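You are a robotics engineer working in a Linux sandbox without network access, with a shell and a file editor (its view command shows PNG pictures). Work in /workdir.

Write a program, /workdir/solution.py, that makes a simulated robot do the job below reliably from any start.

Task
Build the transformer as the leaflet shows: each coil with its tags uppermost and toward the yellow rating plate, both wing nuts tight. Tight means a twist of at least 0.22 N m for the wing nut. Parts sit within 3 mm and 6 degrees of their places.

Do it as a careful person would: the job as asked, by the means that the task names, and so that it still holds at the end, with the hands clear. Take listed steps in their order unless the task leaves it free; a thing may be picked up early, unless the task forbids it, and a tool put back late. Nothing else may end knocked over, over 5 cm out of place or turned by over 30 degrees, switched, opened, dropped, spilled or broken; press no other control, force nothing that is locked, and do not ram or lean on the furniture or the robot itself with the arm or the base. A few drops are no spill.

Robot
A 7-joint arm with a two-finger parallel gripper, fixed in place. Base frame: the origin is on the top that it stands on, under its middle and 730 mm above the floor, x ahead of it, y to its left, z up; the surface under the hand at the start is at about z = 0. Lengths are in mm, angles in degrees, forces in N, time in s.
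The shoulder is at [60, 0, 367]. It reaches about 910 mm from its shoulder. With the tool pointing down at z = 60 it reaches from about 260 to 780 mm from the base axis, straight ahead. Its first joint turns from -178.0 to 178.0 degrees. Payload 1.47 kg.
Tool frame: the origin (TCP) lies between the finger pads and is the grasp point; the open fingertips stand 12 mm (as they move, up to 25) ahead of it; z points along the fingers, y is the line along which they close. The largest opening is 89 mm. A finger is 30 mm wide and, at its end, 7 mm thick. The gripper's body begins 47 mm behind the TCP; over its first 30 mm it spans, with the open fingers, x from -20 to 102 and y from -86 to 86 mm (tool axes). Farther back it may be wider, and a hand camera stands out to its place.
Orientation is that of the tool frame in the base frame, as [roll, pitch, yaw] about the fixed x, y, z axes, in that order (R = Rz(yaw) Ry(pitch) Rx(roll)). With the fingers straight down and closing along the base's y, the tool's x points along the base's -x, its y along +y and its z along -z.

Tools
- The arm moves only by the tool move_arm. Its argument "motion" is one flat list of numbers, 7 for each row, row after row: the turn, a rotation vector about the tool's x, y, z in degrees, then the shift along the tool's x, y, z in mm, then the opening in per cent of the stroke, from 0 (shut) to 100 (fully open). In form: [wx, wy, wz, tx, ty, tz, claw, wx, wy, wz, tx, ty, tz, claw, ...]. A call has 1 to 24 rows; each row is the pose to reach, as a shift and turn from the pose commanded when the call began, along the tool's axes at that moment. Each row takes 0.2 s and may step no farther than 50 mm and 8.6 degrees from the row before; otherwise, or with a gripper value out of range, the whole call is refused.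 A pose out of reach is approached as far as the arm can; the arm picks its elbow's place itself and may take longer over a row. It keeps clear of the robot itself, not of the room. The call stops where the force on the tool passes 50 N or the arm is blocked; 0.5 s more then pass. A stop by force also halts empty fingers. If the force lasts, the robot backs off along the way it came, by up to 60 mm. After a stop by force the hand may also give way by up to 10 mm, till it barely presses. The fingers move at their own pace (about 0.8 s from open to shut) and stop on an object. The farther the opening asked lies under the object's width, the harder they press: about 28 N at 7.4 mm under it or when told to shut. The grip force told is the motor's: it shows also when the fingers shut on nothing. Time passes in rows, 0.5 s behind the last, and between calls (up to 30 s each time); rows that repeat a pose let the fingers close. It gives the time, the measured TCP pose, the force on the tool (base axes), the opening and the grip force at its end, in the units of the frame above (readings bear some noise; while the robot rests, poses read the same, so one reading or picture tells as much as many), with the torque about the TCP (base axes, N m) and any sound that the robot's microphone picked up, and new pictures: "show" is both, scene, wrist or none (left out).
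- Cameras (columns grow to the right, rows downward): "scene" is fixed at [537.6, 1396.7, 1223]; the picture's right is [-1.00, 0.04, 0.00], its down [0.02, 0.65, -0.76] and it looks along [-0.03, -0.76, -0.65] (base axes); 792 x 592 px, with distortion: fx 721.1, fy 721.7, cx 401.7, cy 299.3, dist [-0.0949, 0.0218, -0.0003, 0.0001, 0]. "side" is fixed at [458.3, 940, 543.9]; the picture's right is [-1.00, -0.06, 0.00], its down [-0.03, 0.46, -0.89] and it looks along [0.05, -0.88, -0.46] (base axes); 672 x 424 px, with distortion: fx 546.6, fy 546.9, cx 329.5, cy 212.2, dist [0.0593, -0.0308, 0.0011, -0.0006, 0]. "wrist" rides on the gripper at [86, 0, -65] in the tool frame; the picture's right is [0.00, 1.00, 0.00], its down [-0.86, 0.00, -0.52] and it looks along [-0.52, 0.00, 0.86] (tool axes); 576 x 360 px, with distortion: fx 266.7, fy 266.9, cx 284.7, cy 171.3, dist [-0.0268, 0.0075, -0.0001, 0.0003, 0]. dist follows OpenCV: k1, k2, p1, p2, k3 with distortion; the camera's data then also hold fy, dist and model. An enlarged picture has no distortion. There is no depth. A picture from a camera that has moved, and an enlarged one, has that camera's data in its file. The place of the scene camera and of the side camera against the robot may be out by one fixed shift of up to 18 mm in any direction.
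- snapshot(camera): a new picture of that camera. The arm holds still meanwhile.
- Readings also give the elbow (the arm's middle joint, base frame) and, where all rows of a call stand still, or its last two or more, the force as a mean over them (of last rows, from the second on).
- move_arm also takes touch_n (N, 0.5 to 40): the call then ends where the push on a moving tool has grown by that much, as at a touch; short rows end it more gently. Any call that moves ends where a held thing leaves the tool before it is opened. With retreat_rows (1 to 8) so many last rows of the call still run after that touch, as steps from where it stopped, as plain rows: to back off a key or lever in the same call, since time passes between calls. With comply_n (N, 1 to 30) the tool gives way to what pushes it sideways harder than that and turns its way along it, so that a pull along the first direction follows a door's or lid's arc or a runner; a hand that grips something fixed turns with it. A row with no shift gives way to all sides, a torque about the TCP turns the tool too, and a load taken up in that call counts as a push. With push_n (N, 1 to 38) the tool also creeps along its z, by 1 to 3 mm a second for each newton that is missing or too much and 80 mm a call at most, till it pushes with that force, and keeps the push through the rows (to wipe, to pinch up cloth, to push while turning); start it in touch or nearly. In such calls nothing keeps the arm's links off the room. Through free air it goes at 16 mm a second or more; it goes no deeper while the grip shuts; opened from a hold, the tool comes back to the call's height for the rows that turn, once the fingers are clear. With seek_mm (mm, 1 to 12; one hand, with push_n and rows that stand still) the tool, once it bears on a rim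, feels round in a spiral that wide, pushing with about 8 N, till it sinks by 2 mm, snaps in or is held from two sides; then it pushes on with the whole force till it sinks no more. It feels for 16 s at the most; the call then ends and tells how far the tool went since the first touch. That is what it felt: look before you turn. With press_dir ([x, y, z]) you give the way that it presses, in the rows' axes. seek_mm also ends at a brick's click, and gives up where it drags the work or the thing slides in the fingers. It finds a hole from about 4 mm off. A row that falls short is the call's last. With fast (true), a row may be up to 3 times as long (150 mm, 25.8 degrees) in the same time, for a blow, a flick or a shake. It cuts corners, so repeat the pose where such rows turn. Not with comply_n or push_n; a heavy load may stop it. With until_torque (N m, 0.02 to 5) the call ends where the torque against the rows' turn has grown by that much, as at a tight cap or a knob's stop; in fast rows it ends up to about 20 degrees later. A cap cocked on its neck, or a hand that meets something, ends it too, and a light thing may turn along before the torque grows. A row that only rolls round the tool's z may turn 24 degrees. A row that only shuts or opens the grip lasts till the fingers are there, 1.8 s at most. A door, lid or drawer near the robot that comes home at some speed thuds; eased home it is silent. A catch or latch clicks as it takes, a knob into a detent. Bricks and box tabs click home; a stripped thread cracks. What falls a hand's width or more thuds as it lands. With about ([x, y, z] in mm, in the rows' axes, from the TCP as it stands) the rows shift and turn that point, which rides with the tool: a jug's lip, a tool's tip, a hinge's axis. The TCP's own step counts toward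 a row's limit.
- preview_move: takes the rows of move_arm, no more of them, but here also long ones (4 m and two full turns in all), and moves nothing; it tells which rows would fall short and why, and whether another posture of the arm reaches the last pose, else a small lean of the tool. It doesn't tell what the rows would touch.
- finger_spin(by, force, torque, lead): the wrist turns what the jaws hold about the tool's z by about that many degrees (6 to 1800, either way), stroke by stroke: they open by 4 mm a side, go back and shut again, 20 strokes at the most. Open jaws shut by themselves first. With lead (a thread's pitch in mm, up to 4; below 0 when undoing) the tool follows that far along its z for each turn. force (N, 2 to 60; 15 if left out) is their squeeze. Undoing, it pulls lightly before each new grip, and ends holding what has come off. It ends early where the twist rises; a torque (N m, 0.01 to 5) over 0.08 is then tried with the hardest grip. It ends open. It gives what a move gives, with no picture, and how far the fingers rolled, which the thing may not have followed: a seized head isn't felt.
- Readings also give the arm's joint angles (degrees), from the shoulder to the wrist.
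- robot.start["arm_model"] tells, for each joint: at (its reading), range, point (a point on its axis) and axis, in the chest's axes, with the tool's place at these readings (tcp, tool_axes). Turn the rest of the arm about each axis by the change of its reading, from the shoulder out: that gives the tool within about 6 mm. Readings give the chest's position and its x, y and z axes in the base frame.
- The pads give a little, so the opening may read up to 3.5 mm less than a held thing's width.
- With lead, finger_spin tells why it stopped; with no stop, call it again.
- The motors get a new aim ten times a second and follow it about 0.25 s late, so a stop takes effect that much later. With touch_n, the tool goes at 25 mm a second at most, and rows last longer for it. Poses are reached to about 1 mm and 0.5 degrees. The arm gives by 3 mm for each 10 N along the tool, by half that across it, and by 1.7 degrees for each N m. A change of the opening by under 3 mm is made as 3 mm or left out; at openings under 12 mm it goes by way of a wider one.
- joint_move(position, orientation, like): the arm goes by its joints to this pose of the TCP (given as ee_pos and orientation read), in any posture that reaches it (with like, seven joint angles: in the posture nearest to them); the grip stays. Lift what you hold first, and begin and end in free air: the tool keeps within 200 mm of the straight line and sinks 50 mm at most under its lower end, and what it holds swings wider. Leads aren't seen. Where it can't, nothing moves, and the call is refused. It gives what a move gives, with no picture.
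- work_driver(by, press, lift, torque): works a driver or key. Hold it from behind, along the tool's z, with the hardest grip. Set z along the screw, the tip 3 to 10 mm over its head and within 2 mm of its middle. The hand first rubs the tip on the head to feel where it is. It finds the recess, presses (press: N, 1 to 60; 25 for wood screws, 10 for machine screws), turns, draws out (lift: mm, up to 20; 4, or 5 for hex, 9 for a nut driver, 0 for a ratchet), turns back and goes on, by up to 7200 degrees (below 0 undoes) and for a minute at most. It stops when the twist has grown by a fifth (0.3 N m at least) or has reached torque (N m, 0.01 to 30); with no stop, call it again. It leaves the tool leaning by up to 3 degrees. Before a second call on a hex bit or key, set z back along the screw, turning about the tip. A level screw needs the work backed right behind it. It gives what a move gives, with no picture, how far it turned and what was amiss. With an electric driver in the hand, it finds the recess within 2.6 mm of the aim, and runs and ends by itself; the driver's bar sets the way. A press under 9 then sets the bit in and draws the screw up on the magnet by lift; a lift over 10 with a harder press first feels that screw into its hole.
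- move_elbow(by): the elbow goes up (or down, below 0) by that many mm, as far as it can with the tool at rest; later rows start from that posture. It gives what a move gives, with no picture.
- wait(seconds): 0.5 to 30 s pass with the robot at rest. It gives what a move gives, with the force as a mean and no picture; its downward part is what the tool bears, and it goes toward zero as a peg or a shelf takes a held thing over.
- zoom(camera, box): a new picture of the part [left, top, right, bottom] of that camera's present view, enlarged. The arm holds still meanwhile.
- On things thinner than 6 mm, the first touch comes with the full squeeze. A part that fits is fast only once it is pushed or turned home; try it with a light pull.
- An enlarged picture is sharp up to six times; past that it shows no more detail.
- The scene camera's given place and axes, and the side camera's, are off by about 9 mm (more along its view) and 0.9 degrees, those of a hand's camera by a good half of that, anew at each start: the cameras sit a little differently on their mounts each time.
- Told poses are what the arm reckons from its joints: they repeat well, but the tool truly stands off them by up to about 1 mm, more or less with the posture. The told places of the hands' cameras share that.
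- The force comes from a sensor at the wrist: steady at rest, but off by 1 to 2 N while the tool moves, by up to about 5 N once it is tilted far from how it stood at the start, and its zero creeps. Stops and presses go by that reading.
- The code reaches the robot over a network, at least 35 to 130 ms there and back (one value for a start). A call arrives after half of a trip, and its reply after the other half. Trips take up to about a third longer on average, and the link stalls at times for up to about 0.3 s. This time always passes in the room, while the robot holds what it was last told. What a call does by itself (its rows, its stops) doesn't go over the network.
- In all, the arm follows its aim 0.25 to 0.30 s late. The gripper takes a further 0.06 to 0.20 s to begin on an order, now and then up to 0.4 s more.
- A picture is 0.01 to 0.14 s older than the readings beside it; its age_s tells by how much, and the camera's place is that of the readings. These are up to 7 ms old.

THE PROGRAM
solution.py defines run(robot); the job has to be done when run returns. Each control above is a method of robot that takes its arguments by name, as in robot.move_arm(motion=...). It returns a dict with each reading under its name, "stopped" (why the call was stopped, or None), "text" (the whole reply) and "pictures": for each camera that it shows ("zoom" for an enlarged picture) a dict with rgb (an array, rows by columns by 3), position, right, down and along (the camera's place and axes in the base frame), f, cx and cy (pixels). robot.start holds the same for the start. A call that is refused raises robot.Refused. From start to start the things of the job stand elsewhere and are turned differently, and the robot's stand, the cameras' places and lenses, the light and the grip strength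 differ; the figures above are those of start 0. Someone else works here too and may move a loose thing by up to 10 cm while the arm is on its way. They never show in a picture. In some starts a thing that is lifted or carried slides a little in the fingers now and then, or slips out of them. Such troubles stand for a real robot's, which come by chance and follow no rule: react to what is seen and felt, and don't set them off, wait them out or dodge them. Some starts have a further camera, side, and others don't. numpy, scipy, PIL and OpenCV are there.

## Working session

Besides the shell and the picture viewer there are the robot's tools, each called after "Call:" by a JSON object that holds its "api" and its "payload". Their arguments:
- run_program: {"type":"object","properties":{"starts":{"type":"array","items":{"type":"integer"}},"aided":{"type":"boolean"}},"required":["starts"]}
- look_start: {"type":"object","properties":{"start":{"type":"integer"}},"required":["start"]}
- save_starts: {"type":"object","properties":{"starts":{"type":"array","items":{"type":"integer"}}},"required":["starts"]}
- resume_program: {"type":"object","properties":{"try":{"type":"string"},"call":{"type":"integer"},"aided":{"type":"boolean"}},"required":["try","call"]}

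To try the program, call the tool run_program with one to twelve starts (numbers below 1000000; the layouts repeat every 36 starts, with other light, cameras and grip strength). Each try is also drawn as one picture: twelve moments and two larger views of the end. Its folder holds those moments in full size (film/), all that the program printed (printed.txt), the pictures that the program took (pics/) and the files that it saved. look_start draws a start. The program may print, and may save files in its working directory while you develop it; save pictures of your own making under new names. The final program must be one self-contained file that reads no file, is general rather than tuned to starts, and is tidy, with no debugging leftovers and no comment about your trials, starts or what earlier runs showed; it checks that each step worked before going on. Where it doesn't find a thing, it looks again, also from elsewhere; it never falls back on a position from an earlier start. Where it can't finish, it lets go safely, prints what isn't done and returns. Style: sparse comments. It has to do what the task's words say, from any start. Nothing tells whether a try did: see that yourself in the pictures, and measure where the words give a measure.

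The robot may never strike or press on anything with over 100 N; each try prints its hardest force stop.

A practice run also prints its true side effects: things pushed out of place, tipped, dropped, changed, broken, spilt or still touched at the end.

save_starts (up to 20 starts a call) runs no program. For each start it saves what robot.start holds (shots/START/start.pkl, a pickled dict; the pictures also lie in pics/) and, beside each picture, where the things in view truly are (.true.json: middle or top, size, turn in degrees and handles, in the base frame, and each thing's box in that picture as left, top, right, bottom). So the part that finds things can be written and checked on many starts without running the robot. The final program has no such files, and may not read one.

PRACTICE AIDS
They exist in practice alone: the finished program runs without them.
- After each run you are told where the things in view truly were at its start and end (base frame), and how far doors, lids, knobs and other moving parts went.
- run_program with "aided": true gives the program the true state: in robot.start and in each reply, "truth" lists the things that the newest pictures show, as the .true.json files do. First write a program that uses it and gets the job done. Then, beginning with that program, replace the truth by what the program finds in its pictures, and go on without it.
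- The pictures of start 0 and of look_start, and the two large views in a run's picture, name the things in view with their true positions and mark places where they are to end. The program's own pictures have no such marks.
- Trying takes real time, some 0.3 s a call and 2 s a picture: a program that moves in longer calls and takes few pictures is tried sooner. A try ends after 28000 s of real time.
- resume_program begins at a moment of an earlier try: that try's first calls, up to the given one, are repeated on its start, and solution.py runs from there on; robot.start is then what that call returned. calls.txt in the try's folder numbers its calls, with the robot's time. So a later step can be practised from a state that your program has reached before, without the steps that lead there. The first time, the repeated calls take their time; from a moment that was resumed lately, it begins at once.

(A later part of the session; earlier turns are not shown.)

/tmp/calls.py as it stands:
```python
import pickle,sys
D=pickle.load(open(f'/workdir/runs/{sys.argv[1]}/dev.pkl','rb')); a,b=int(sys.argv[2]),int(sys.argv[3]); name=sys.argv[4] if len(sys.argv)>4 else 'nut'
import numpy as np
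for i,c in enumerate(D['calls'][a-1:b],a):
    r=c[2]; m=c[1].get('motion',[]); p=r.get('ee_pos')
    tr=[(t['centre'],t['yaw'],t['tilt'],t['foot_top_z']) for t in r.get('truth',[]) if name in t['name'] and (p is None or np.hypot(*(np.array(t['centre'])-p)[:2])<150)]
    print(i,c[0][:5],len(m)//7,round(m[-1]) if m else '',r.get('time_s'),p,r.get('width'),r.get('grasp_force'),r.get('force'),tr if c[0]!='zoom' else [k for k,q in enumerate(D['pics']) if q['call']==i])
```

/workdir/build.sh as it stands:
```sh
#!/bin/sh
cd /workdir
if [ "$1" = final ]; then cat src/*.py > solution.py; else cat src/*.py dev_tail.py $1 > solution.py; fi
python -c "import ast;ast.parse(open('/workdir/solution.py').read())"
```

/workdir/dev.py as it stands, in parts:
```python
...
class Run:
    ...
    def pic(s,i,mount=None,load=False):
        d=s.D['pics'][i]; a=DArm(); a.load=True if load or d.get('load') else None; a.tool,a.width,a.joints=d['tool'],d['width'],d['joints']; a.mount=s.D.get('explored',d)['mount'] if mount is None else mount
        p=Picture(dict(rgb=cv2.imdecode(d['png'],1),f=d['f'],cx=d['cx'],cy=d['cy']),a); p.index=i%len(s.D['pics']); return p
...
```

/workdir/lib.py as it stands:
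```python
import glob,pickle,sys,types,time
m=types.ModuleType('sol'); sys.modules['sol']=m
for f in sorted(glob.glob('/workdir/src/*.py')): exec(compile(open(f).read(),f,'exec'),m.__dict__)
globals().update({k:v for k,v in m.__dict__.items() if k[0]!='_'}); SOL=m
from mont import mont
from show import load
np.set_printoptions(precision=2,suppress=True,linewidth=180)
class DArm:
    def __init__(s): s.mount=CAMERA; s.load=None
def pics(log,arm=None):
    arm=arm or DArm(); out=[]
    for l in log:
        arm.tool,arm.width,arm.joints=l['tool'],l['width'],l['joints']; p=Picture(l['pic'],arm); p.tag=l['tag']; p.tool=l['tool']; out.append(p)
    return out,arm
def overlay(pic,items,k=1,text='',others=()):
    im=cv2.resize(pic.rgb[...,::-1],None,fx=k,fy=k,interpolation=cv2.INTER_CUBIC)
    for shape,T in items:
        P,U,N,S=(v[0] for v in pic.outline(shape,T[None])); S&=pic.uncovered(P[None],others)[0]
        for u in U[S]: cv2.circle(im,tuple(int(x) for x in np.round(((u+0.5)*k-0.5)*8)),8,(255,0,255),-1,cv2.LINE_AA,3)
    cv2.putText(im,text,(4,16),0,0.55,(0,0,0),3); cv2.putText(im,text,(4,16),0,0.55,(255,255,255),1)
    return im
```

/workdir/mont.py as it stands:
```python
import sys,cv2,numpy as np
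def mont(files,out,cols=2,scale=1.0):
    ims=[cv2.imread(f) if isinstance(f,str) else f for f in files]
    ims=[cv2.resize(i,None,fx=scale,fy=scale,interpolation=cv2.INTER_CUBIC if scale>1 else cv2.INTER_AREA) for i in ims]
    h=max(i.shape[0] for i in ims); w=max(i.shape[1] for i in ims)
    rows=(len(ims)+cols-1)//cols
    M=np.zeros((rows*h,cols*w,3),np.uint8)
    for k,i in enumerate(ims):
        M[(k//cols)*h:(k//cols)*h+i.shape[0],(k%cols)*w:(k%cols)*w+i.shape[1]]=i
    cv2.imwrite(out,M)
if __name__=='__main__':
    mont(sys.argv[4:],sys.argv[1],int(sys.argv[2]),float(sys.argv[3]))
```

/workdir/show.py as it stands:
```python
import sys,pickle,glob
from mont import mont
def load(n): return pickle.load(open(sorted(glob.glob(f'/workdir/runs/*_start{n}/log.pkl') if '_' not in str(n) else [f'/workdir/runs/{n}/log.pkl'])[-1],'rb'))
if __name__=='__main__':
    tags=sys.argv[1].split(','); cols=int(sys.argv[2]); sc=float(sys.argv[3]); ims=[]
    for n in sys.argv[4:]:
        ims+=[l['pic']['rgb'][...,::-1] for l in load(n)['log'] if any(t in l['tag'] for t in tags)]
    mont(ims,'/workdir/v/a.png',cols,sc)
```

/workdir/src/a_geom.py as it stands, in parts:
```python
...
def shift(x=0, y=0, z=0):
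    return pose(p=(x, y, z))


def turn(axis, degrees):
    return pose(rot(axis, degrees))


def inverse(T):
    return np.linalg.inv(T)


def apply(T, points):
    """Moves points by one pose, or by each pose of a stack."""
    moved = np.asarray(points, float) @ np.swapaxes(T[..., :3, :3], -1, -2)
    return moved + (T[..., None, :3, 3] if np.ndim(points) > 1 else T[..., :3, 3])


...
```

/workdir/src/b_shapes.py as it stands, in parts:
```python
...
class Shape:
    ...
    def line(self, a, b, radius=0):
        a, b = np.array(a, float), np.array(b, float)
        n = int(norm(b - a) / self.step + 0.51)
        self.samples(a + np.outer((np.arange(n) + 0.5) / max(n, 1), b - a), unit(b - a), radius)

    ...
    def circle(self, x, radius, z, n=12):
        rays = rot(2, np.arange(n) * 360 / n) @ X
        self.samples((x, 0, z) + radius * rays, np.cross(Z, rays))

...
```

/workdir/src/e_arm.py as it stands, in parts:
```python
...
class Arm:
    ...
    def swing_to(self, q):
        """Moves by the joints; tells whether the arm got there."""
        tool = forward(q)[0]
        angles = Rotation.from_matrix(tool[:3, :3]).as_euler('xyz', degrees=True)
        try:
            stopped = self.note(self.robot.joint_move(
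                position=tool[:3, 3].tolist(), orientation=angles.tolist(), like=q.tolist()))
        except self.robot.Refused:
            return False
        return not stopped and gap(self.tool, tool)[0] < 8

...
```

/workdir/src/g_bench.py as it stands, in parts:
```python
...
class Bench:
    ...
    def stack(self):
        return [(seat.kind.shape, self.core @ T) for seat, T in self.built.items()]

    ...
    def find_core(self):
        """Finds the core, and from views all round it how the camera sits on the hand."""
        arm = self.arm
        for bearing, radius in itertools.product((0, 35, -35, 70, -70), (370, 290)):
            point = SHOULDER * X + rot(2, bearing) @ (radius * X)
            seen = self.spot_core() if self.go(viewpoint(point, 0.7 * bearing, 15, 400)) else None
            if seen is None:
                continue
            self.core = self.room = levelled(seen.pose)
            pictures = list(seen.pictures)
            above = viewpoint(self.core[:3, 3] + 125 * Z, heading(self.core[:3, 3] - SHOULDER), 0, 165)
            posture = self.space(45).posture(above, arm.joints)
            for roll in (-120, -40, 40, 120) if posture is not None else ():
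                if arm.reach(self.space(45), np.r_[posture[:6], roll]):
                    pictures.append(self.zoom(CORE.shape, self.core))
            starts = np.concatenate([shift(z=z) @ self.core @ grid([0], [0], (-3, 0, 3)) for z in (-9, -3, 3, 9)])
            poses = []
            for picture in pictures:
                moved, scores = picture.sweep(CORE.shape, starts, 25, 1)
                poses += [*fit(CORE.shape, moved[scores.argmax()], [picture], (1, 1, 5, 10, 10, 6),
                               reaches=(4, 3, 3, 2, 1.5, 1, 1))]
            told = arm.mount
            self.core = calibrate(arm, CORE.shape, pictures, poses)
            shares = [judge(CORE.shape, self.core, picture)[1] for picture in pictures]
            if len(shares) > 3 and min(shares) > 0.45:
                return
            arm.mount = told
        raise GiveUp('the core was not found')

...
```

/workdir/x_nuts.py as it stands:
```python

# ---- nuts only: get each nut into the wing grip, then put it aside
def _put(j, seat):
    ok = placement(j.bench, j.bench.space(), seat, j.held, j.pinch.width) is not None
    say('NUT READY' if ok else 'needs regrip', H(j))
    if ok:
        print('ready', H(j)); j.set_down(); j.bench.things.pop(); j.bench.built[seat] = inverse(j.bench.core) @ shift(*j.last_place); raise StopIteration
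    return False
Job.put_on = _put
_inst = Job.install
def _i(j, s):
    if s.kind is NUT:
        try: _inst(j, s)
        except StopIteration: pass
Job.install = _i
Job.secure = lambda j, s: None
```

```bash
cd /workdir && cat > /tmp/n2.py <<'E'
import sys; sys.path.insert(0,'/workdir')
from dev import *
ims=[]
for tag,ii in (('020_start7',(91,107,130,136)),('020_start17',(45,)),('020_start1',(135,140,162,177))):
    r=Run(tag)
    for i in ii:
        p=r.pic(i); ims.append(overlay(p,[],1,f'{tag} {i}'))
print(ims[0].shape); mont(ims,'v/a.png',3,0.6)
E
python /tmp/n2.py; python /tmp/calls.py 020_start1 246 251;python /tmp/calls.py 020_start1 263 268; python /tmp/calls.py 020_start1 353 358;python /tmp/calls.py 020_start1 365 370;python /tmp/calls.py 020_start1 381 386; python /tmp/calls.py 020_start17 72 76; python /tmp/calls.py 020_start7 254 258
```

```text
(358, 576, 3)
246 move_ 12 57 387.9 [105.0, 394.3, 28.0] 50.7 0.1 [0.2, -0.3, -0.6] [([76.0, 425.0, 7.0], 26.0, 90, [-5.0, 20.0]), ([97.0, 403.0, 7.0], -135.0, 90, [-5.0, 20.0])]
247 zoom 0  None None None None None [135]
248 move_ 2 0 389.8 [106.4, 394.5, 30.5] 12.3 28.1 [1.8, -1.1, 4.1] [([76.0, 425.0, 7.0], 26.0, 90, [-5.0, 20.0]), ([89.0, 403.0, 9.0], 175.0, 81, [-3.0, 21.0])]
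249 move_ 2 57 391.6 [106.4, 394.4, 30.5] 50.7 0.0 [0.4, -0.2, -0.5] [([76.0, 425.0, 7.0], 26.0, 90, [-5.0, 20.0]), ([89.0, 402.0, 7.0], 175.0, 90, [-5.0, 20.0])]
250 move_ 5 57 393.3 [105.6, 394.4, 83.8] 51.3 0.0 [0.9, -0.2, -0.4] [([76.0, 425.0, 7.0], 26.0, 90, [-5.0, 20.0]), ([89.0, 402.0, 7.0], 175.0, 90, [-5.0, 20.0])]
251 move_ 2 100 394.7 [105.8, 394.2, 83.8] 88.8 0.1 [0.3, -0.1, -0.7] [([76.0, 425.0, 7.0], 26.0, 90, [-5.0, 20.0]), ([89.0, 402.0, 7.0], 175.0, 90, [-5.0, 20.0])]
263 move_ 11 57 417.7 [87.3, 388.0, 26.1] 50.7 0.1 [0.0, -0.2, -0.4] [([76.0, 425.0, 7.0], 26.0, 90, [-5.0, 20.0]), ([89.0, 402.0, 7.0], 175.0, 90, [-5.0, 20.0])]
264 zoom 0  None None None None None [140]
265 move_ 2 0 420.2 [87.1, 386.9, 25.8] 3.9 25.7 [0.0, -0.4, -0.6] [([78.0, 426.0, 7.0], 34.0, 90, [-5.0, 20.0]), ([90.0, 416.0, 15.0], -93.0, 44, [-6.0, 36.0])]
266 move_ 2 57 421.9 [87.0, 386.9, 25.8] 51.3 0.0 [0.1, -0.3, -0.6] [([78.0, 426.0, 7.0], 34.0, 90, [-5.0, 20.0]), ([93.0, 416.0, 12.0], -105.0, 43, [-9.0, 34.0])]
267 move_ 5 57 423.7 [87.1, 387.5, 81.1] 51.3 0.0 [-0.2, 0.1, -0.7] [([78.0, 426.0, 7.0], 34.0, 90, [-5.0, 20.0]), ([93.0, 416.0, 12.0], -105.0, 43, [-9.0, 34.0])]
268 move_ 2 100 425.3 [87.2, 387.6, 81.0] 88.8 0.0 [-0.1, -0.2, -0.6] [([78.0, 426.0, 7.0], 34.0, 90, [-5.0, 20.0]), ([93.0, 416.0, 12.0], -105.0, 43, [-9.0, 34.0])]
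353 move_ 12 56 570.5 [103.3, 430.6, 28.6] 50.1 0.1 [-0.2, 0.3, -0.3] [([92.0, 430.0, 7.0], 88.0, 90, [-5.0, 20.0]), ([89.0, 548.0, 11.0], 90.0, 0, [0.0, 21.0])]
354 zoom 0  None None None None None [174]
355 move_ 2 0 572.2 [104.4, 430.2, 30.8] 22.8 27.9 [1.7, -2.0, 4.7] [([91.0, 435.0, 8.0], 102.0, 87, [-6.0, 22.0]), ([89.0, 548.0, 11.0], 90.0, 0, [0.0, 21.0])]
356 move_ 2 57 574.1 [104.2, 430.2, 30.8] 51.3 0.1 [-0.1, -0.1, -0.2] [([91.0, 435.0, 7.0], 103.0, 90, [-5.0, 20.0]), ([89.0, 548.0, 11.0], 90.0, 0, [0.0, 21.0])]
357 move_ 5 57 575.8 [102.9, 429.6, 82.9] 51.3 0.0 [-0.2, -0.1, -0.7] [([91.0, 435.0, 7.0], 103.0, 90, [-5.0, 20.0]), ([89.0, 548.0, 11.0], 90.0, 0, [0.0, 21.0])]
358 move_ 2 100 577.2 [103.1, 430.0, 83.2] 88.8 0.0 [-0.2, 0.0, -0.5] [([91.0, 435.0, 7.0], 103.0, 90, [-5.0, 20.0]), ([89.0, 548.0, 11.0], 90.0, 0, [0.0, 21.0])]
365 move_ 11 57 591.9 [102.4, 438.5, 29.0] 50.7 0.0 [-0.3, -0.1, 0.0] [([91.0, 435.0, 7.0], 103.0, 90, [-5.0, 20.0]), ([89.0, 548.0, 11.0], 90.0, 0, [0.0, 21.0])]
366 zoom 0  None None None None None [177]
367 move_ 2 0 593.8 [105.1, 439.5, 30.5] 12.0 28.1 [3.0, 0.4, 4.2] [([83.0, 442.0, 9.0], 146.0, 83, [-4.0, 21.0]), ([89.0, 548.0, 11.0], 90.0, 0, [0.0, 21.0])]
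368 move_ 2 57 595.7 [104.8, 439.2, 30.4] 50.4 0.0 [-0.2, 0.0, -0.3] [([83.0, 442.0, 7.0], 146.0, 90, [-5.0, 20.0]), ([89.0, 548.0, 11.0], 90.0, 0, [0.0, 21.0])]
369 move_ 5 57 597.3 [103.1, 437.6, 83.5] 50.4 0.0 [0.1, 0.1, -0.5] [([83.0, 442.0, 7.0], 146.0, 90, [-5.0, 20.0]), ([89.0, 548.0, 11.0], 90.0, 0, [0.0, 21.0])]
370 move_ 2 100 599.0 [103.2, 437.9, 83.5] 88.5 0.0 [0.1, 0.0, -0.4] [([83.0, 442.0, 7.0], 146.0, 90, [-5.0, 20.0]), ([89.0, 548.0, 11.0], 90.0, 0, [0.0, 21.0])]
381 move_ 11 57 618.2 [90.2, 453.1, 28.3] 50.4 0.1 [0.1, 0.0, -0.3] [([83.0, 442.0, 7.0], 146.0, 90, [-5.0, 20.0]), ([89.0, 548.0, 11.0], 90.0, 0, [0.0, 21.0])]
382 zoom 0  None None None None None [182]
383 move_ 2 0 619.9 [91.5, 456.6, 33.4] 11.7 27.8 [1.8, 2.2, 7.4] [([74.0, 445.0, 10.0], -178.0, 69, [-7.0, 27.0]), ([89.0, 548.0, 11.0], 90.0, 0, [0.0, 21.0])]
384 move_ 2 57 622.0 [91.6, 456.5, 33.3] 50.7 0.1 [-0.2, -0.3, -0.1] [([74.0, 447.0, 7.0], -171.0, 90, [-5.0, 20.0]), ([89.0, 548.0, 11.0], 90.0, 0, [0.0, 21.0])]
385 move_ 5 57 623.6 [89.9, 452.6, 84.1] 50.7 0.0 [-0.4, -0.1, -0.2] [([74.0, 447.0, 7.0], -171.0, 90, [-5.0, 20.0]), ([89.0, 548.0, 11.0], 90.0, 0, [0.0, 21.0])]
386 move_ 2 100 625.3 [89.9, 452.9, 84.0] 88.8 0.1 [-0.2, 0.1, -0.3] [([74.0, 447.0, 7.0], -171.0, 90, [-5.0, 20.0]), ([89.0, 548.0, 11.0], 90.0, 0, [0.0, 21.0])]
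72 move_ 12 59 128.9 [152.0, 527.2, 25.8] 52.0 0.1 [0.6, 0.3, 0.2] [([163.0, 526.0, 7.0], -96.0, 90, [-5.0, 20.0])]
73 zoom 0  None None None None None [45]
74 move_ 2 0 130.7 [151.9, 527.0, 25.7] 37.5 27.1 [0.4, 0.2, 0.3] [([164.0, 526.0, 7.0], -95.0, 90, [-5.0, 19.0])]
75 move_ 5 0 132.4 [151.4, 527.8, 81.1] 37.5 27.8 [0.3, -0.1, 0.2] [([163.0, 527.0, 63.0], -95.0, 90, [51.0, 75.0])]
76 zoom 0  None None None None None [46]
254 move_ 12 57 354.1 [691.0, 331.0, 26.2] 50.4 0.1 [-0.2, 0.2, 0.0] [([692.0, 333.0, 7.0], 119.0, 90, [-5.0, 20.0])]
255 zoom 0  None None None None None [130]
256 move_ 2 0 355.7 [690.5, 331.1, 25.7] 37.6 22.4 [0.0, 0.3, -0.2] [([692.0, 333.0, 7.0], 118.0, 90, [-5.0, 20.0])]
257 move_ 5 0 357.5 [691.9, 328.4, 80.2] 37.6 23.1 [0.8, -0.1, 0.0] [([694.0, 330.0, 62.0], 118.0, 90, [49.0, 74.0])]
258 zoom 0  None None None None None [131]
```

View /workdir/v/a.png

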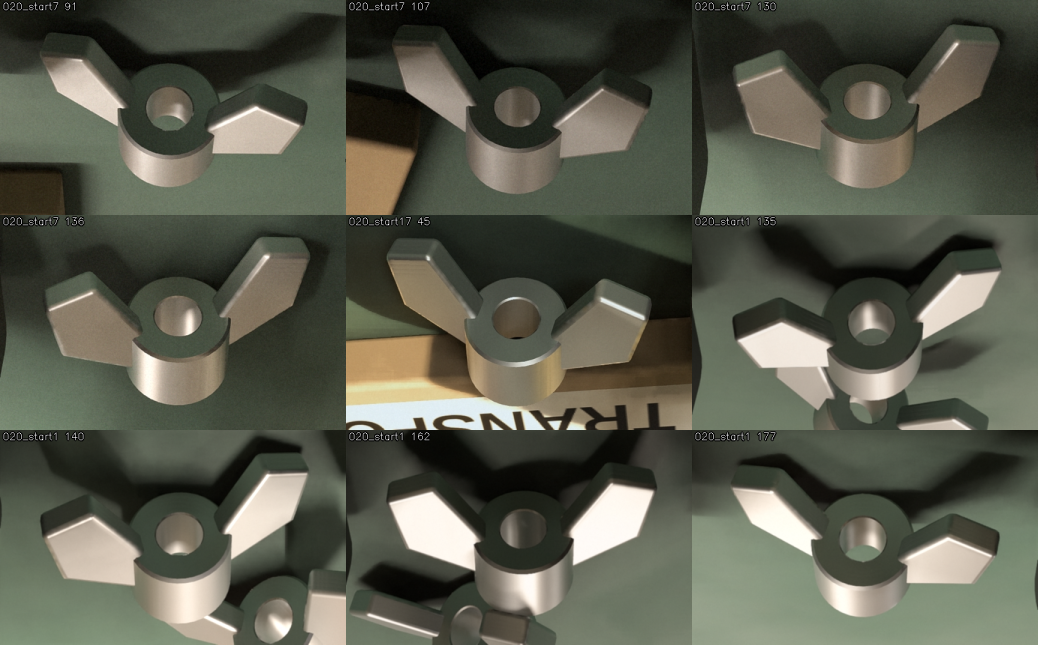

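```bash
cd /workdir
cat > /tmp/ext.py <<'E'
import sys; sys.path.insert(0,'/workdir')
from lib import *
import json,pickle
def tops(s):
    st=pickle.load(open(f'/workdir/shots/{s}/start.pkl','rb')); p=st['pictures']['scene']
    tr=[]
    for f in glob.glob(f'/workdir/shots/{s}/pics/*.true.json'):
        j=json.load(open(f)); tr+= j if isinstance(j,list) else j.get('things',[])
    c=[t for t in tr if 'core' in t['name']][0]
    room=shift(*c['centre'][:2])@turn(2,c['yaw'])
    u,v=np.meshgrid(np.arange(-900,900,4.),np.arange(500,-600,-4.))
    P=apply(room,np.stack([u,v,0*u],-1).reshape(-1,3))
    R=np.array([p['right'],p['down'],p['along']]); C=(P-p['position'])@R.T
    K=np.array([[p['f'],0,p['cx']],[0,p.get('fy',p['f']),p['cy']],[0,0,1]])
    px=cv2.projectPoints(C,np.zeros(3),np.zeros(3),K,np.array(p.get('dist',np.zeros(5)),float))[0].reshape(*u.shape,2).astype(np.float32)
    im=cv2.remap(p['rgb'][...,::-1].copy(),px,None,cv2.INTER_LINEAR)
    for x in range(-800,801,200): cv2.line(im,((x+900)//4,0),((x+900)//4,999),(255,255,255) if x else (0,0,255),1)
    for y in range(-400,401,200): cv2.line(im,(0,(500-y)//4),(999,(500-y)//4),(255,255,255) if y else (0,0,255),1)
    b=apply(inverse(room),np.zeros(3)); cv2.circle(im,(int(b[0]+900)//4,int(500-b[1])//4),5,(0,255,255),-1)
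    cv2.putText(im,f"{s} {c['centre'][:2]} {c['yaw']}",(4,16),0,0.5,(0,255,255),1)
    return im
mont([tops(int(s)) for s in sys.argv[1:]],'v/a.png',3,1)
E
python /tmp/ext.py 0 1 2 7 12 16 17 28 31; grep 'core\|== ' tab.txt | awk '/==/{s=$3} /core/{k=$3 $4 $10; a[k]=a[k] " " s} END{for(k in a) print k, a[k]}' | sort
```

```text
[280.0,-150.0,-90.0  28
[280.0,200.0,-90.0  32
[280.0,250.0,-90.0  1 17
[304.0,-21.0,-135.0  9 29 30
[304.0,-92.0,-135.0  2 3 5 26
[339.0,-57.0,-135.0  4 14 25
[350.0,-280.0,-180.0  12 16
[350.0,-280.0,180.0  18 35
[375.0,-21.0,-135.0  6 7 11 23 24 33
[375.0,50.0,-135.0  8 15 19 31
[410.0,14.0,-135.0  10 21 34
[445.0,50.0,-135.0  0 13 22 27
```

View /workdir/v/a.png

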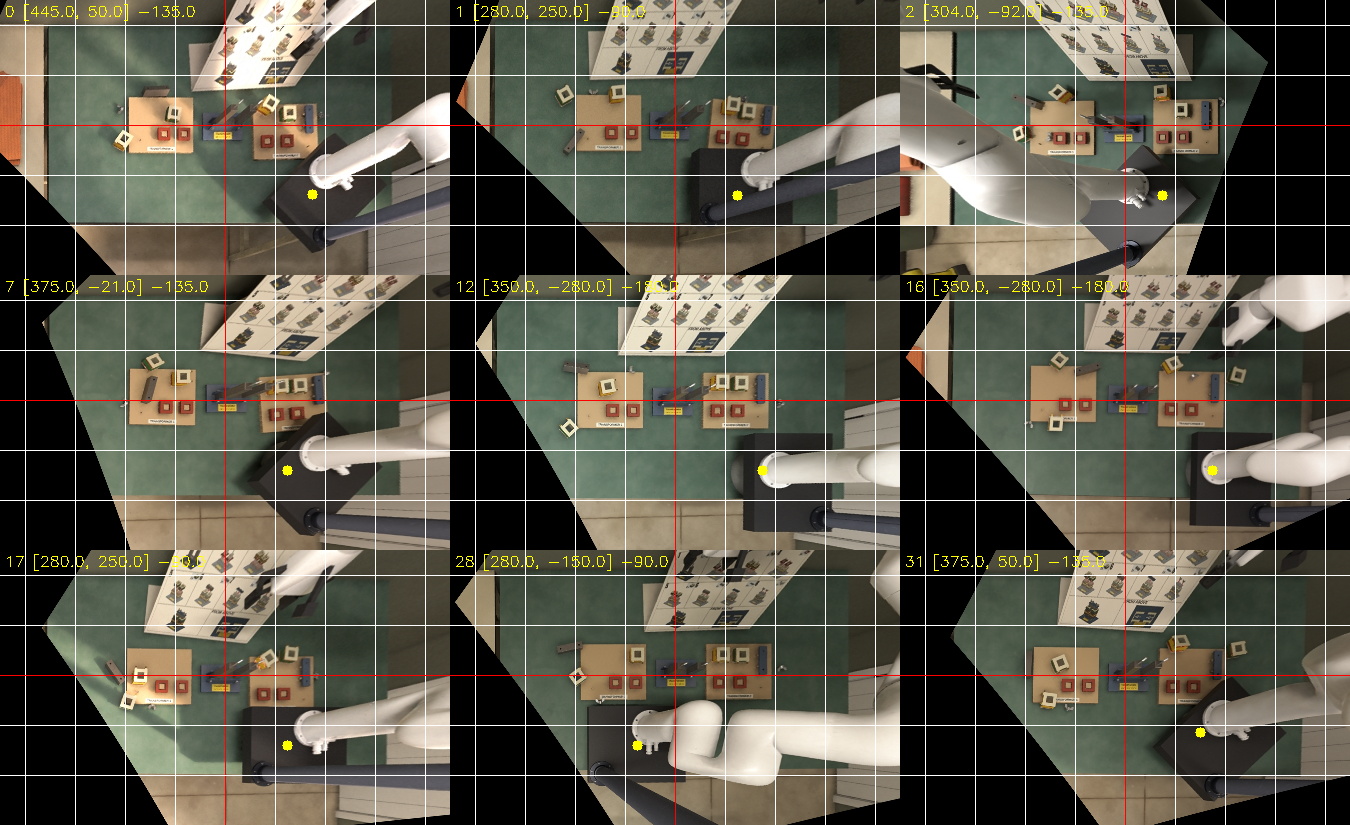

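```bash
cd /workdir && wc -l src/*.py && cat build.sh && cat src/a_geom.py src/b_shapes.py
```

```text
  129 src/a_geom.py
  273 src/b_shapes.py
  275 src/c_vision.py
  117 src/d_kin.py
  163 src/e_arm.py
  170 src/f_kinds.py
  302 src/g_bench.py
  283 src/h_plan.py
  419 src/i_job.py
 2131 total
#!/bin/sh
cd /workdir
if [ "$1" = final ]; then cat src/*.py > solution.py; else cat src/*.py dev_tail.py $1 > solution.py; fi
python -c "import ast;ast.parse(open('/workdir/solution.py').read())"
"""Builds the transformer: collars, coils, yoke, strap and wing nuts.

Lengths are in mm, angles in degrees, poses are 4 x 4 matrices in the base frame.
Things are found by fitting their edge models to pictures of the wrist camera.
"""
import copy
import functools
import heapq
import itertools
from dataclasses import dataclass, replace

import cv2
import numpy as np
from numpy.lib.stride_tricks import sliding_window_view
from scipy.spatial import ConvexHull
from scipy.spatial.transform import Rotation

X, Y, Z = np.eye(3)


class Trouble(Exception):
    """A step didn't work, and may be tried again."""


class GiveUp(Exception):
    """The job can't be finished."""


# ---------------------------------------------------------------- geometry

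def rot(axis, degrees):
    """Rotation matrices about the x, y or z axis (0, 1, 2)."""
    a = np.radians(np.asarray(degrees, float))
    i, j = (axis + 1) % 3, (axis + 2) % 3
    R = np.zeros(a.shape + (3, 3))
    R[..., axis, axis] = 1
    R[..., i, i] = R[..., j, j] = np.cos(a)
    R[..., j, i] = np.sin(a)
    R[..., i, j] = -np.sin(a)
    return R


def pose(R=np.eye(3), p=(0, 0, 0)):
    T = np.zeros(np.shape(R)[:-2] + (4, 4))
    T[..., :3, :3], T[..., :3, 3], T[..., 3, 3] = R, p, 1
    return T


def shift(x=0, y=0, z=0):
    return pose(p=(x, y, z))


def turn(axis, degrees):
    return pose(rot(axis, degrees))


def inverse(T):
    return np.linalg.inv(T)


def apply(T, points):
    """Moves points by one pose, or by each pose of a stack."""
    moved = np.asarray(points, float) @ np.swapaxes(T[..., :3, :3], -1, -2)
    return moved + (T[..., None, :3, 3] if np.ndim(points) > 1 else T[..., :3, 3])


def norm(v):
    return np.linalg.norm(v, axis=-1)


def unit(v):
    return np.asarray(v, float) / np.maximum(norm(v), 1e-9)[..., None]


def wrap(degrees):
    return (degrees + 180) % 360 - 180


def heading(v):
    return np.degrees(np.arctan2(v[1], v[0]))


def angle(a, b):
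    return np.degrees(np.arccos(np.clip(unit(a) @ unit(b), -1, 1)))


def rotvec(R):
    return Rotation.from_matrix(R).as_rotvec(degrees=True)


def from_rotvec(v):
    return Rotation.from_rotvec(v, degrees=True).as_matrix()


def swing(a, b):
    """The least rotation that turns direction a to direction b."""
    axis = np.cross(a, b)
    return from_rotvec(angle(a, b) * unit(axis if norm(axis) > 1e-6 else np.roll(a, 1)))


def gap(A, B):
    """Distance and angle between two poses."""
    return norm(A[:3, 3] - B[:3, 3]), norm(rotvec(A[:3, :3].T @ B[:3, :3]))


def corners(lo, hi):
    return np.array(list(itertools.product(*zip(lo, hi))), float)


def beyond(points, frames, halves):
    """Distances from each point to each box."""
    local = np.einsum('bji,abj->abi', frames[:, :3, :3], points[:, None] - frames[:, :3, 3])
    return norm(np.maximum(np.abs(local) - halves, 0))


def overlap(frames, halves, others, other_halves):
    """Whether any box of one set cuts any of the other, by separating axes."""
    i, k = np.nonzero(beyond(frames[:, :3, 3], others, other_halves) < norm(halves)[:, None])
    a, b, T = halves[i], other_halves[k], inverse(frames)[i] @ others[k]
    R, t, size = T[:, :3, :3], T[:, :3, 3], np.abs(T[:, :3, :3]) + 1e-6
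    apart = (np.abs(t) > a + np.einsum('nik,nk->ni', size, b)).any(1)
    apart |= (np.abs(np.einsum('nik,ni->nk', R, t)) > b + np.einsum('nik,ni->nk', size, a)).any(1)
    p, q = [1, 2, 0], [2, 0, 1]
    reach = a[:, p, None] * size[:, q] + a[:, q, None] * size[:, p]
    reach += b[:, None, p] * size[:, :, q] + b[:, None, q] * size[:, :, p]
    apart |= (np.abs(t[:, q, None] * R[:, p] - t[:, p, None] * R[:, q]) > reach).any((1, 2))
    return not apart.all()


# ---------------------------------------------------------------- shapes

class Shape:
    """Convex solids, and sample points on the edges that show in a picture."""

    def __init__(self, step=3.0):
        self.step, self.weight = step, 1
        self.vertices, self.hulls = np.zeros((0, 3)), []
        self.frames, self.halves = np.zeros((0, 4, 4)), np.zeros((0, 3))
        self.points, self.tangents = np.zeros((0, 3)), np.zeros((0, 3))
        self.radii, self.weights = np.zeros(0), np.zeros(0)

    def screen(self, vertices):
        self.hulls.append(np.unique(ConvexHull(vertices).equations.round(4), axis=0).astype(np.float32))

    def solid(self, vertices, frame=np.eye(4)):
        lo, hi = vertices.min(0), vertices.max(0)
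        self.frames = np.r_[self.frames, [frame @ shift(*(lo + hi) / 2)]]
        self.halves = np.r_[self.halves, [(hi - lo) / 2]]
        vertices = apply(frame, vertices)
        self.vertices = np.r_[self.vertices, vertices]
        self.screen(vertices)
        self.middle = (self.vertices.min(0) + self.vertices.max(0)) / 2
        self.radius = norm(self.vertices - self.middle).max()

    def block(self, x, y, z, frame=np.eye(4)):
        self.solid(corners(*zip(x, y, z)), frame)

    def samples(self, points, tangents, radius=0):
        self.points = np.r_[self.points, points]
        self.tangents = np.r_[self.tangents, np.broadcast_to(tangents, points.shape)]
        self.radii = np.r_[self.radii, np.full(len(points), radius)]
        self.weights = np.r_[self.weights, np.full(len(points), self.weight)]

    def line(self, a, b, radius=0):
        a, b = np.array(a, float), np.array(b, float)
        n = int(norm(b - a) / self.step + 0.51)
        self.samples(a + np.outer((np.arange(n) + 0.5) / max(n, 1), b - a), unit(b - a), radius)

    def loop(self, points):
        for a, b in zip(points, np.roll(points, -1, 0)):
            self.line(a, b)

    def rectangle(self, x, y, z):
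        self.loop([(x[0], y[0], z), (x[1], y[0], z), (x[1], y[1], z), (x[0], y[1], z)])

    def circle(self, x, radius, z, n=12):
        rays = rot(2, np.arange(n) * 360 / n) @ X
        self.samples((x, 0, z) + radius * rays, np.cross(Z, rays))

    def prism(self, base, rise):
        base = np.array(base, float)
        self.solid(np.r_[base, base + rise])
        self.loop(base)
        self.loop(base + rise)
        for point in base:
            self.line(point, point + rise)

    def box(self, x, y, z):
        self.prism([(x[i], y[k], z[0]) for i, k in ((0, 0), (1, 0), (1, 1), (0, 1))],
                   Z * (z[1] - z[0]))

    def tube(self, x, radius, z):
        ring = x * X + radius * rot(2, np.arange(0, 360, 30)) @ X
        self.solid(np.r_[ring + z[0] * Z, ring + z[1] * Z])
        for side in (-radius, radius):
            self.line((x, 0, z[0]), (x, 0, z[1]), side)

    def thinned(self, count):
        sparse = copy.copy(self)
        keep = np.unique(np.linspace(0, len(self.points) - 1, count).astype(int))
        for name in ('points', 'tangents', 'radii', 'weights'):
            setattr(sparse, name, getattr(self, name)[keep])
        return sparse

    def outline(self, eyes):
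        """The sample points; those of a tube go to its flanks as each eye sees them."""
        return self.points + self.radii[:, None] * unit(np.cross(Z, eyes[:, None] - self.points))

    def hides(self, eyes, points, inset):
        """Whether a solid, shrunk by the inset, stands between each eye and its points."""
        hidden = np.zeros(points.shape[:-1], bool)
        eyes, points = eyes[:, None].astype(np.float32), points.astype(np.float32)
        for planes in self.hulls:
            start, end = (np.tensordot(planes[:, :3], v, (1, 2)) for v in (points, eyes))
            fall = start - end
            t = (start + planes[:, 3, None, None] + inset) / np.where(fall, fall, 1e-9)
            hidden |= np.where(fall >= 0, t, 0).max(0) < np.where(fall < 0, t, 1).min(0)
        return hidden


def span(half, middle=0):
    return middle - half, middle + half


LEGS = (-36, 36)
WING = ((5.5, 2), (17, 9), (19, 18.5), (12, 21), (5.5, 9.8))
CLAMP_TOP, LEG_TOP, STUD_TOP, BOARD_TOP = 34, 105, 141, 9


@functools.cache
def core_shape():
    s = Shape(4)
    s.box(span(79.4), span(54.6), (0, 7.7))
    s.rectangle(span(36.3), (-51.9, -23.7), 8.1)
    s.block(span(36), span(12.5), (0, CLAMP_TOP + 1))
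    for side, x in zip((-1, 1), LEGS):
        s.box(span(61.5), span(1.95, 14.45 * side), (7.7, CLAMP_TOP))
        s.box(span(12.5, x), span(12.5), (7.7, LEG_TOP - 1.5))
        s.rectangle(span(11, x), span(11), LEG_TOP)
        s.tube(x, 3, (LEG_TOP, STUD_TOP - 1))
        s.circle(x, 2, STUD_TOP, 6)
    return s


def plate_shape():
    s = Shape(2.5)
    s.box(span(23.8), span(23.8), (0, 6))
    s.rectangle(span(14.25), span(14.25), 6)
    return s


def collar_shape():
    s = plate_shape()
    s.hulls.clear()
    section = ((23.8, 0), (23.8, 6), (14.25, 6), (13, 4.75), (13, 1.25), (14.25, 0))
    for R in rot(2, range(0, 360, 90)):
        s.screen(np.array([(x, y, z) for x in span(23.8) for y, z in section]) @ R)
    for half, z in ((13, 4.75), (13, 1.25), (14.25, 0)):
        s.rectangle(span(half), span(half), z)
    return s


def bobbin_shape(height, band):
    s = Shape(2.5)
    s.box(span(25), span(25), (0, 2.2))
    s.box(span(25), span(25), (height - 2.2, height))
    s.box(span(24.3), span(24.3), span(band, height / 2))
    s.block(span(23), span(23), (1, height - 1))
    for z in (0, height):
        s.rectangle(span(13.05), span(13.05), z)
    return s


def coil_shape(height, band):
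    s = bobbin_shape(height, band)
    s.weight = 1.5
    for x in (-19, 19):
        s.box(span(4, x), (-29.1, -25), (height - 4.8, height - 0.3))
        s.box(span(2.8, x), (-36.1, -29.1), (height - 2.7, height - 1.9))
    return s


def bar_shape():
    s = Shape(2.5)
    s.box(span(48.5), span(12.5), (0, 24))
    return s


def yoke_shape():
    s = bar_shape()
    s.weight = 3
    for x, z in itertools.product(LEGS, (0, 24)):
        s.circle(x, 3.45, z)
    return s


@functools.cache
def strap_shape():
    s = Shape(2.5)
    s.block(span(56), span(15), (0, 4.5))
    for side, z in itertools.product((-1, 1), (0, 4.5)):
        s.line((-52, 15 * side, z), (52, 15 * side, z))
        s.line((56 * side, -11, z), (56 * side, 11, z))
    s.weight = 2
    for x, z in itertools.product(LEGS, (0, 4.5)):
        s.circle(x, 3.4, z)
    return s


@functools.cache
def nut_shape():
    s = Shape(1.2)
    s.tube(0, 7.5, (0, 9.6))
    for z in (0, 9.6):
        s.circle(0, 7.5, z, 32)
        s.circle(0, 3.3, z, 16)
    for side in (-1, 1):
        s.prism([(side * x, -1.7, z) for x, z in WING], 3.4 * Y)
    return s


def pinched_nut_shape():
    """What shows of a nut whose wings lie between the pads: the edges that run across them."""
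    s, nut = Shape(0.6), nut_shape()
    s.hulls, s.middle = nut.hulls, nut.middle
    for side, (x, z) in itertools.product((-1, 1), WING):
        s.line((side * x, -1.2, z), (side * x, 1.2, z))
    s.weight = 0.5
    for z in (0, 9.6):
        s.circle(0, 7.5, z, 78)
    s.weights *= 5
    return s


def board_shape(side):
    """A board with its two collar stands and its peg; the one at +x also has the strap's rests."""
    s = Shape(8)
    s.box(span(130), span(110), (0, BOARD_TOP))
    for x in (-85, -5):
        s.block(span(17, side * x), span(17, -45), (0, 15.5))
        s.block(span(10, side * x), span(10, -45), (0, 20))
    s.block(span(2.5, side * 85), span(2.5, -65), (0, 19))
    for y in (19, 61) if side > 0 else ():
        s.block(span(20, 85), span(3.5, y), (0, 17))
    return s


def leaflet_shape():
    s = Shape(10)
    sheet = shift(0, -98, 7.5) @ turn(0, 60)
    s.block(span(210), (0, 300), (-6, 0), sheet)
    s.block(span(210), span(98), (0, 7))
    s.loop(apply(sheet, [(-210, 0, 0), (210, 0, 0), (210, 300, 0), (-210, 300, 0)]))
    return s


def room_shape():
    """The wall and its shelf, in the frame of the core."""
    s = Shape()
    s.block(span(900), (410, 500), (0, 1200))
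    s.block(span(900), (190, 500), (610, 1200))
    return s


def stand_shape():
    """The robot's own stand."""
    s = Shape()
    s.block(span(138), (-125, 220), (60, 102))
    s.block(span(110), span(110), (0, 60))
    for yaw in (0, 45):
        s.block(span(48), span(48), (100, 400), shift(60) @ turn(2, yaw))
    s.block(span(40, -100), span(40, 180), (100, 1200))
    return s


def fingertip(width):
    """How far the fingertips stand ahead of the TCP at this opening."""
    return np.sqrt(55 ** 2 - (width / 2 - 8.94) ** 2) - 30.04


@functools.cache
def finger_shape(width):
    s = Shape()
    y, z = width / 2, fingertip(width)
    finger = ((15, 0, 7, -40, 0), (8.5, 7, 13, -40, -6), (14, -2, 17, -54, -36),
              (7, 13, 30, -68, -44), (6, 25, 42, -92, -55))
    for (half, inner, outer, back, front), side in itertools.product(finger, (-1, 1)):
        s.block(span(half), (side * (y + inner), side * (y + outer)), (z + back, z + front))
    return s


@functools.cache
def hand_shape(width):
    s = copy.deepcopy(finger_shape(width))
    s.block(span(23), span(52), (-77, -45))
    s.block(span(38), span(57), (-160, -75))
    s.block((-54, -25), span(18), (-128, -77))
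    s.block((68, 111), span(19), (-99, -56))
    s.block((30, 85), span(9), (-128, -73))
    return s
```

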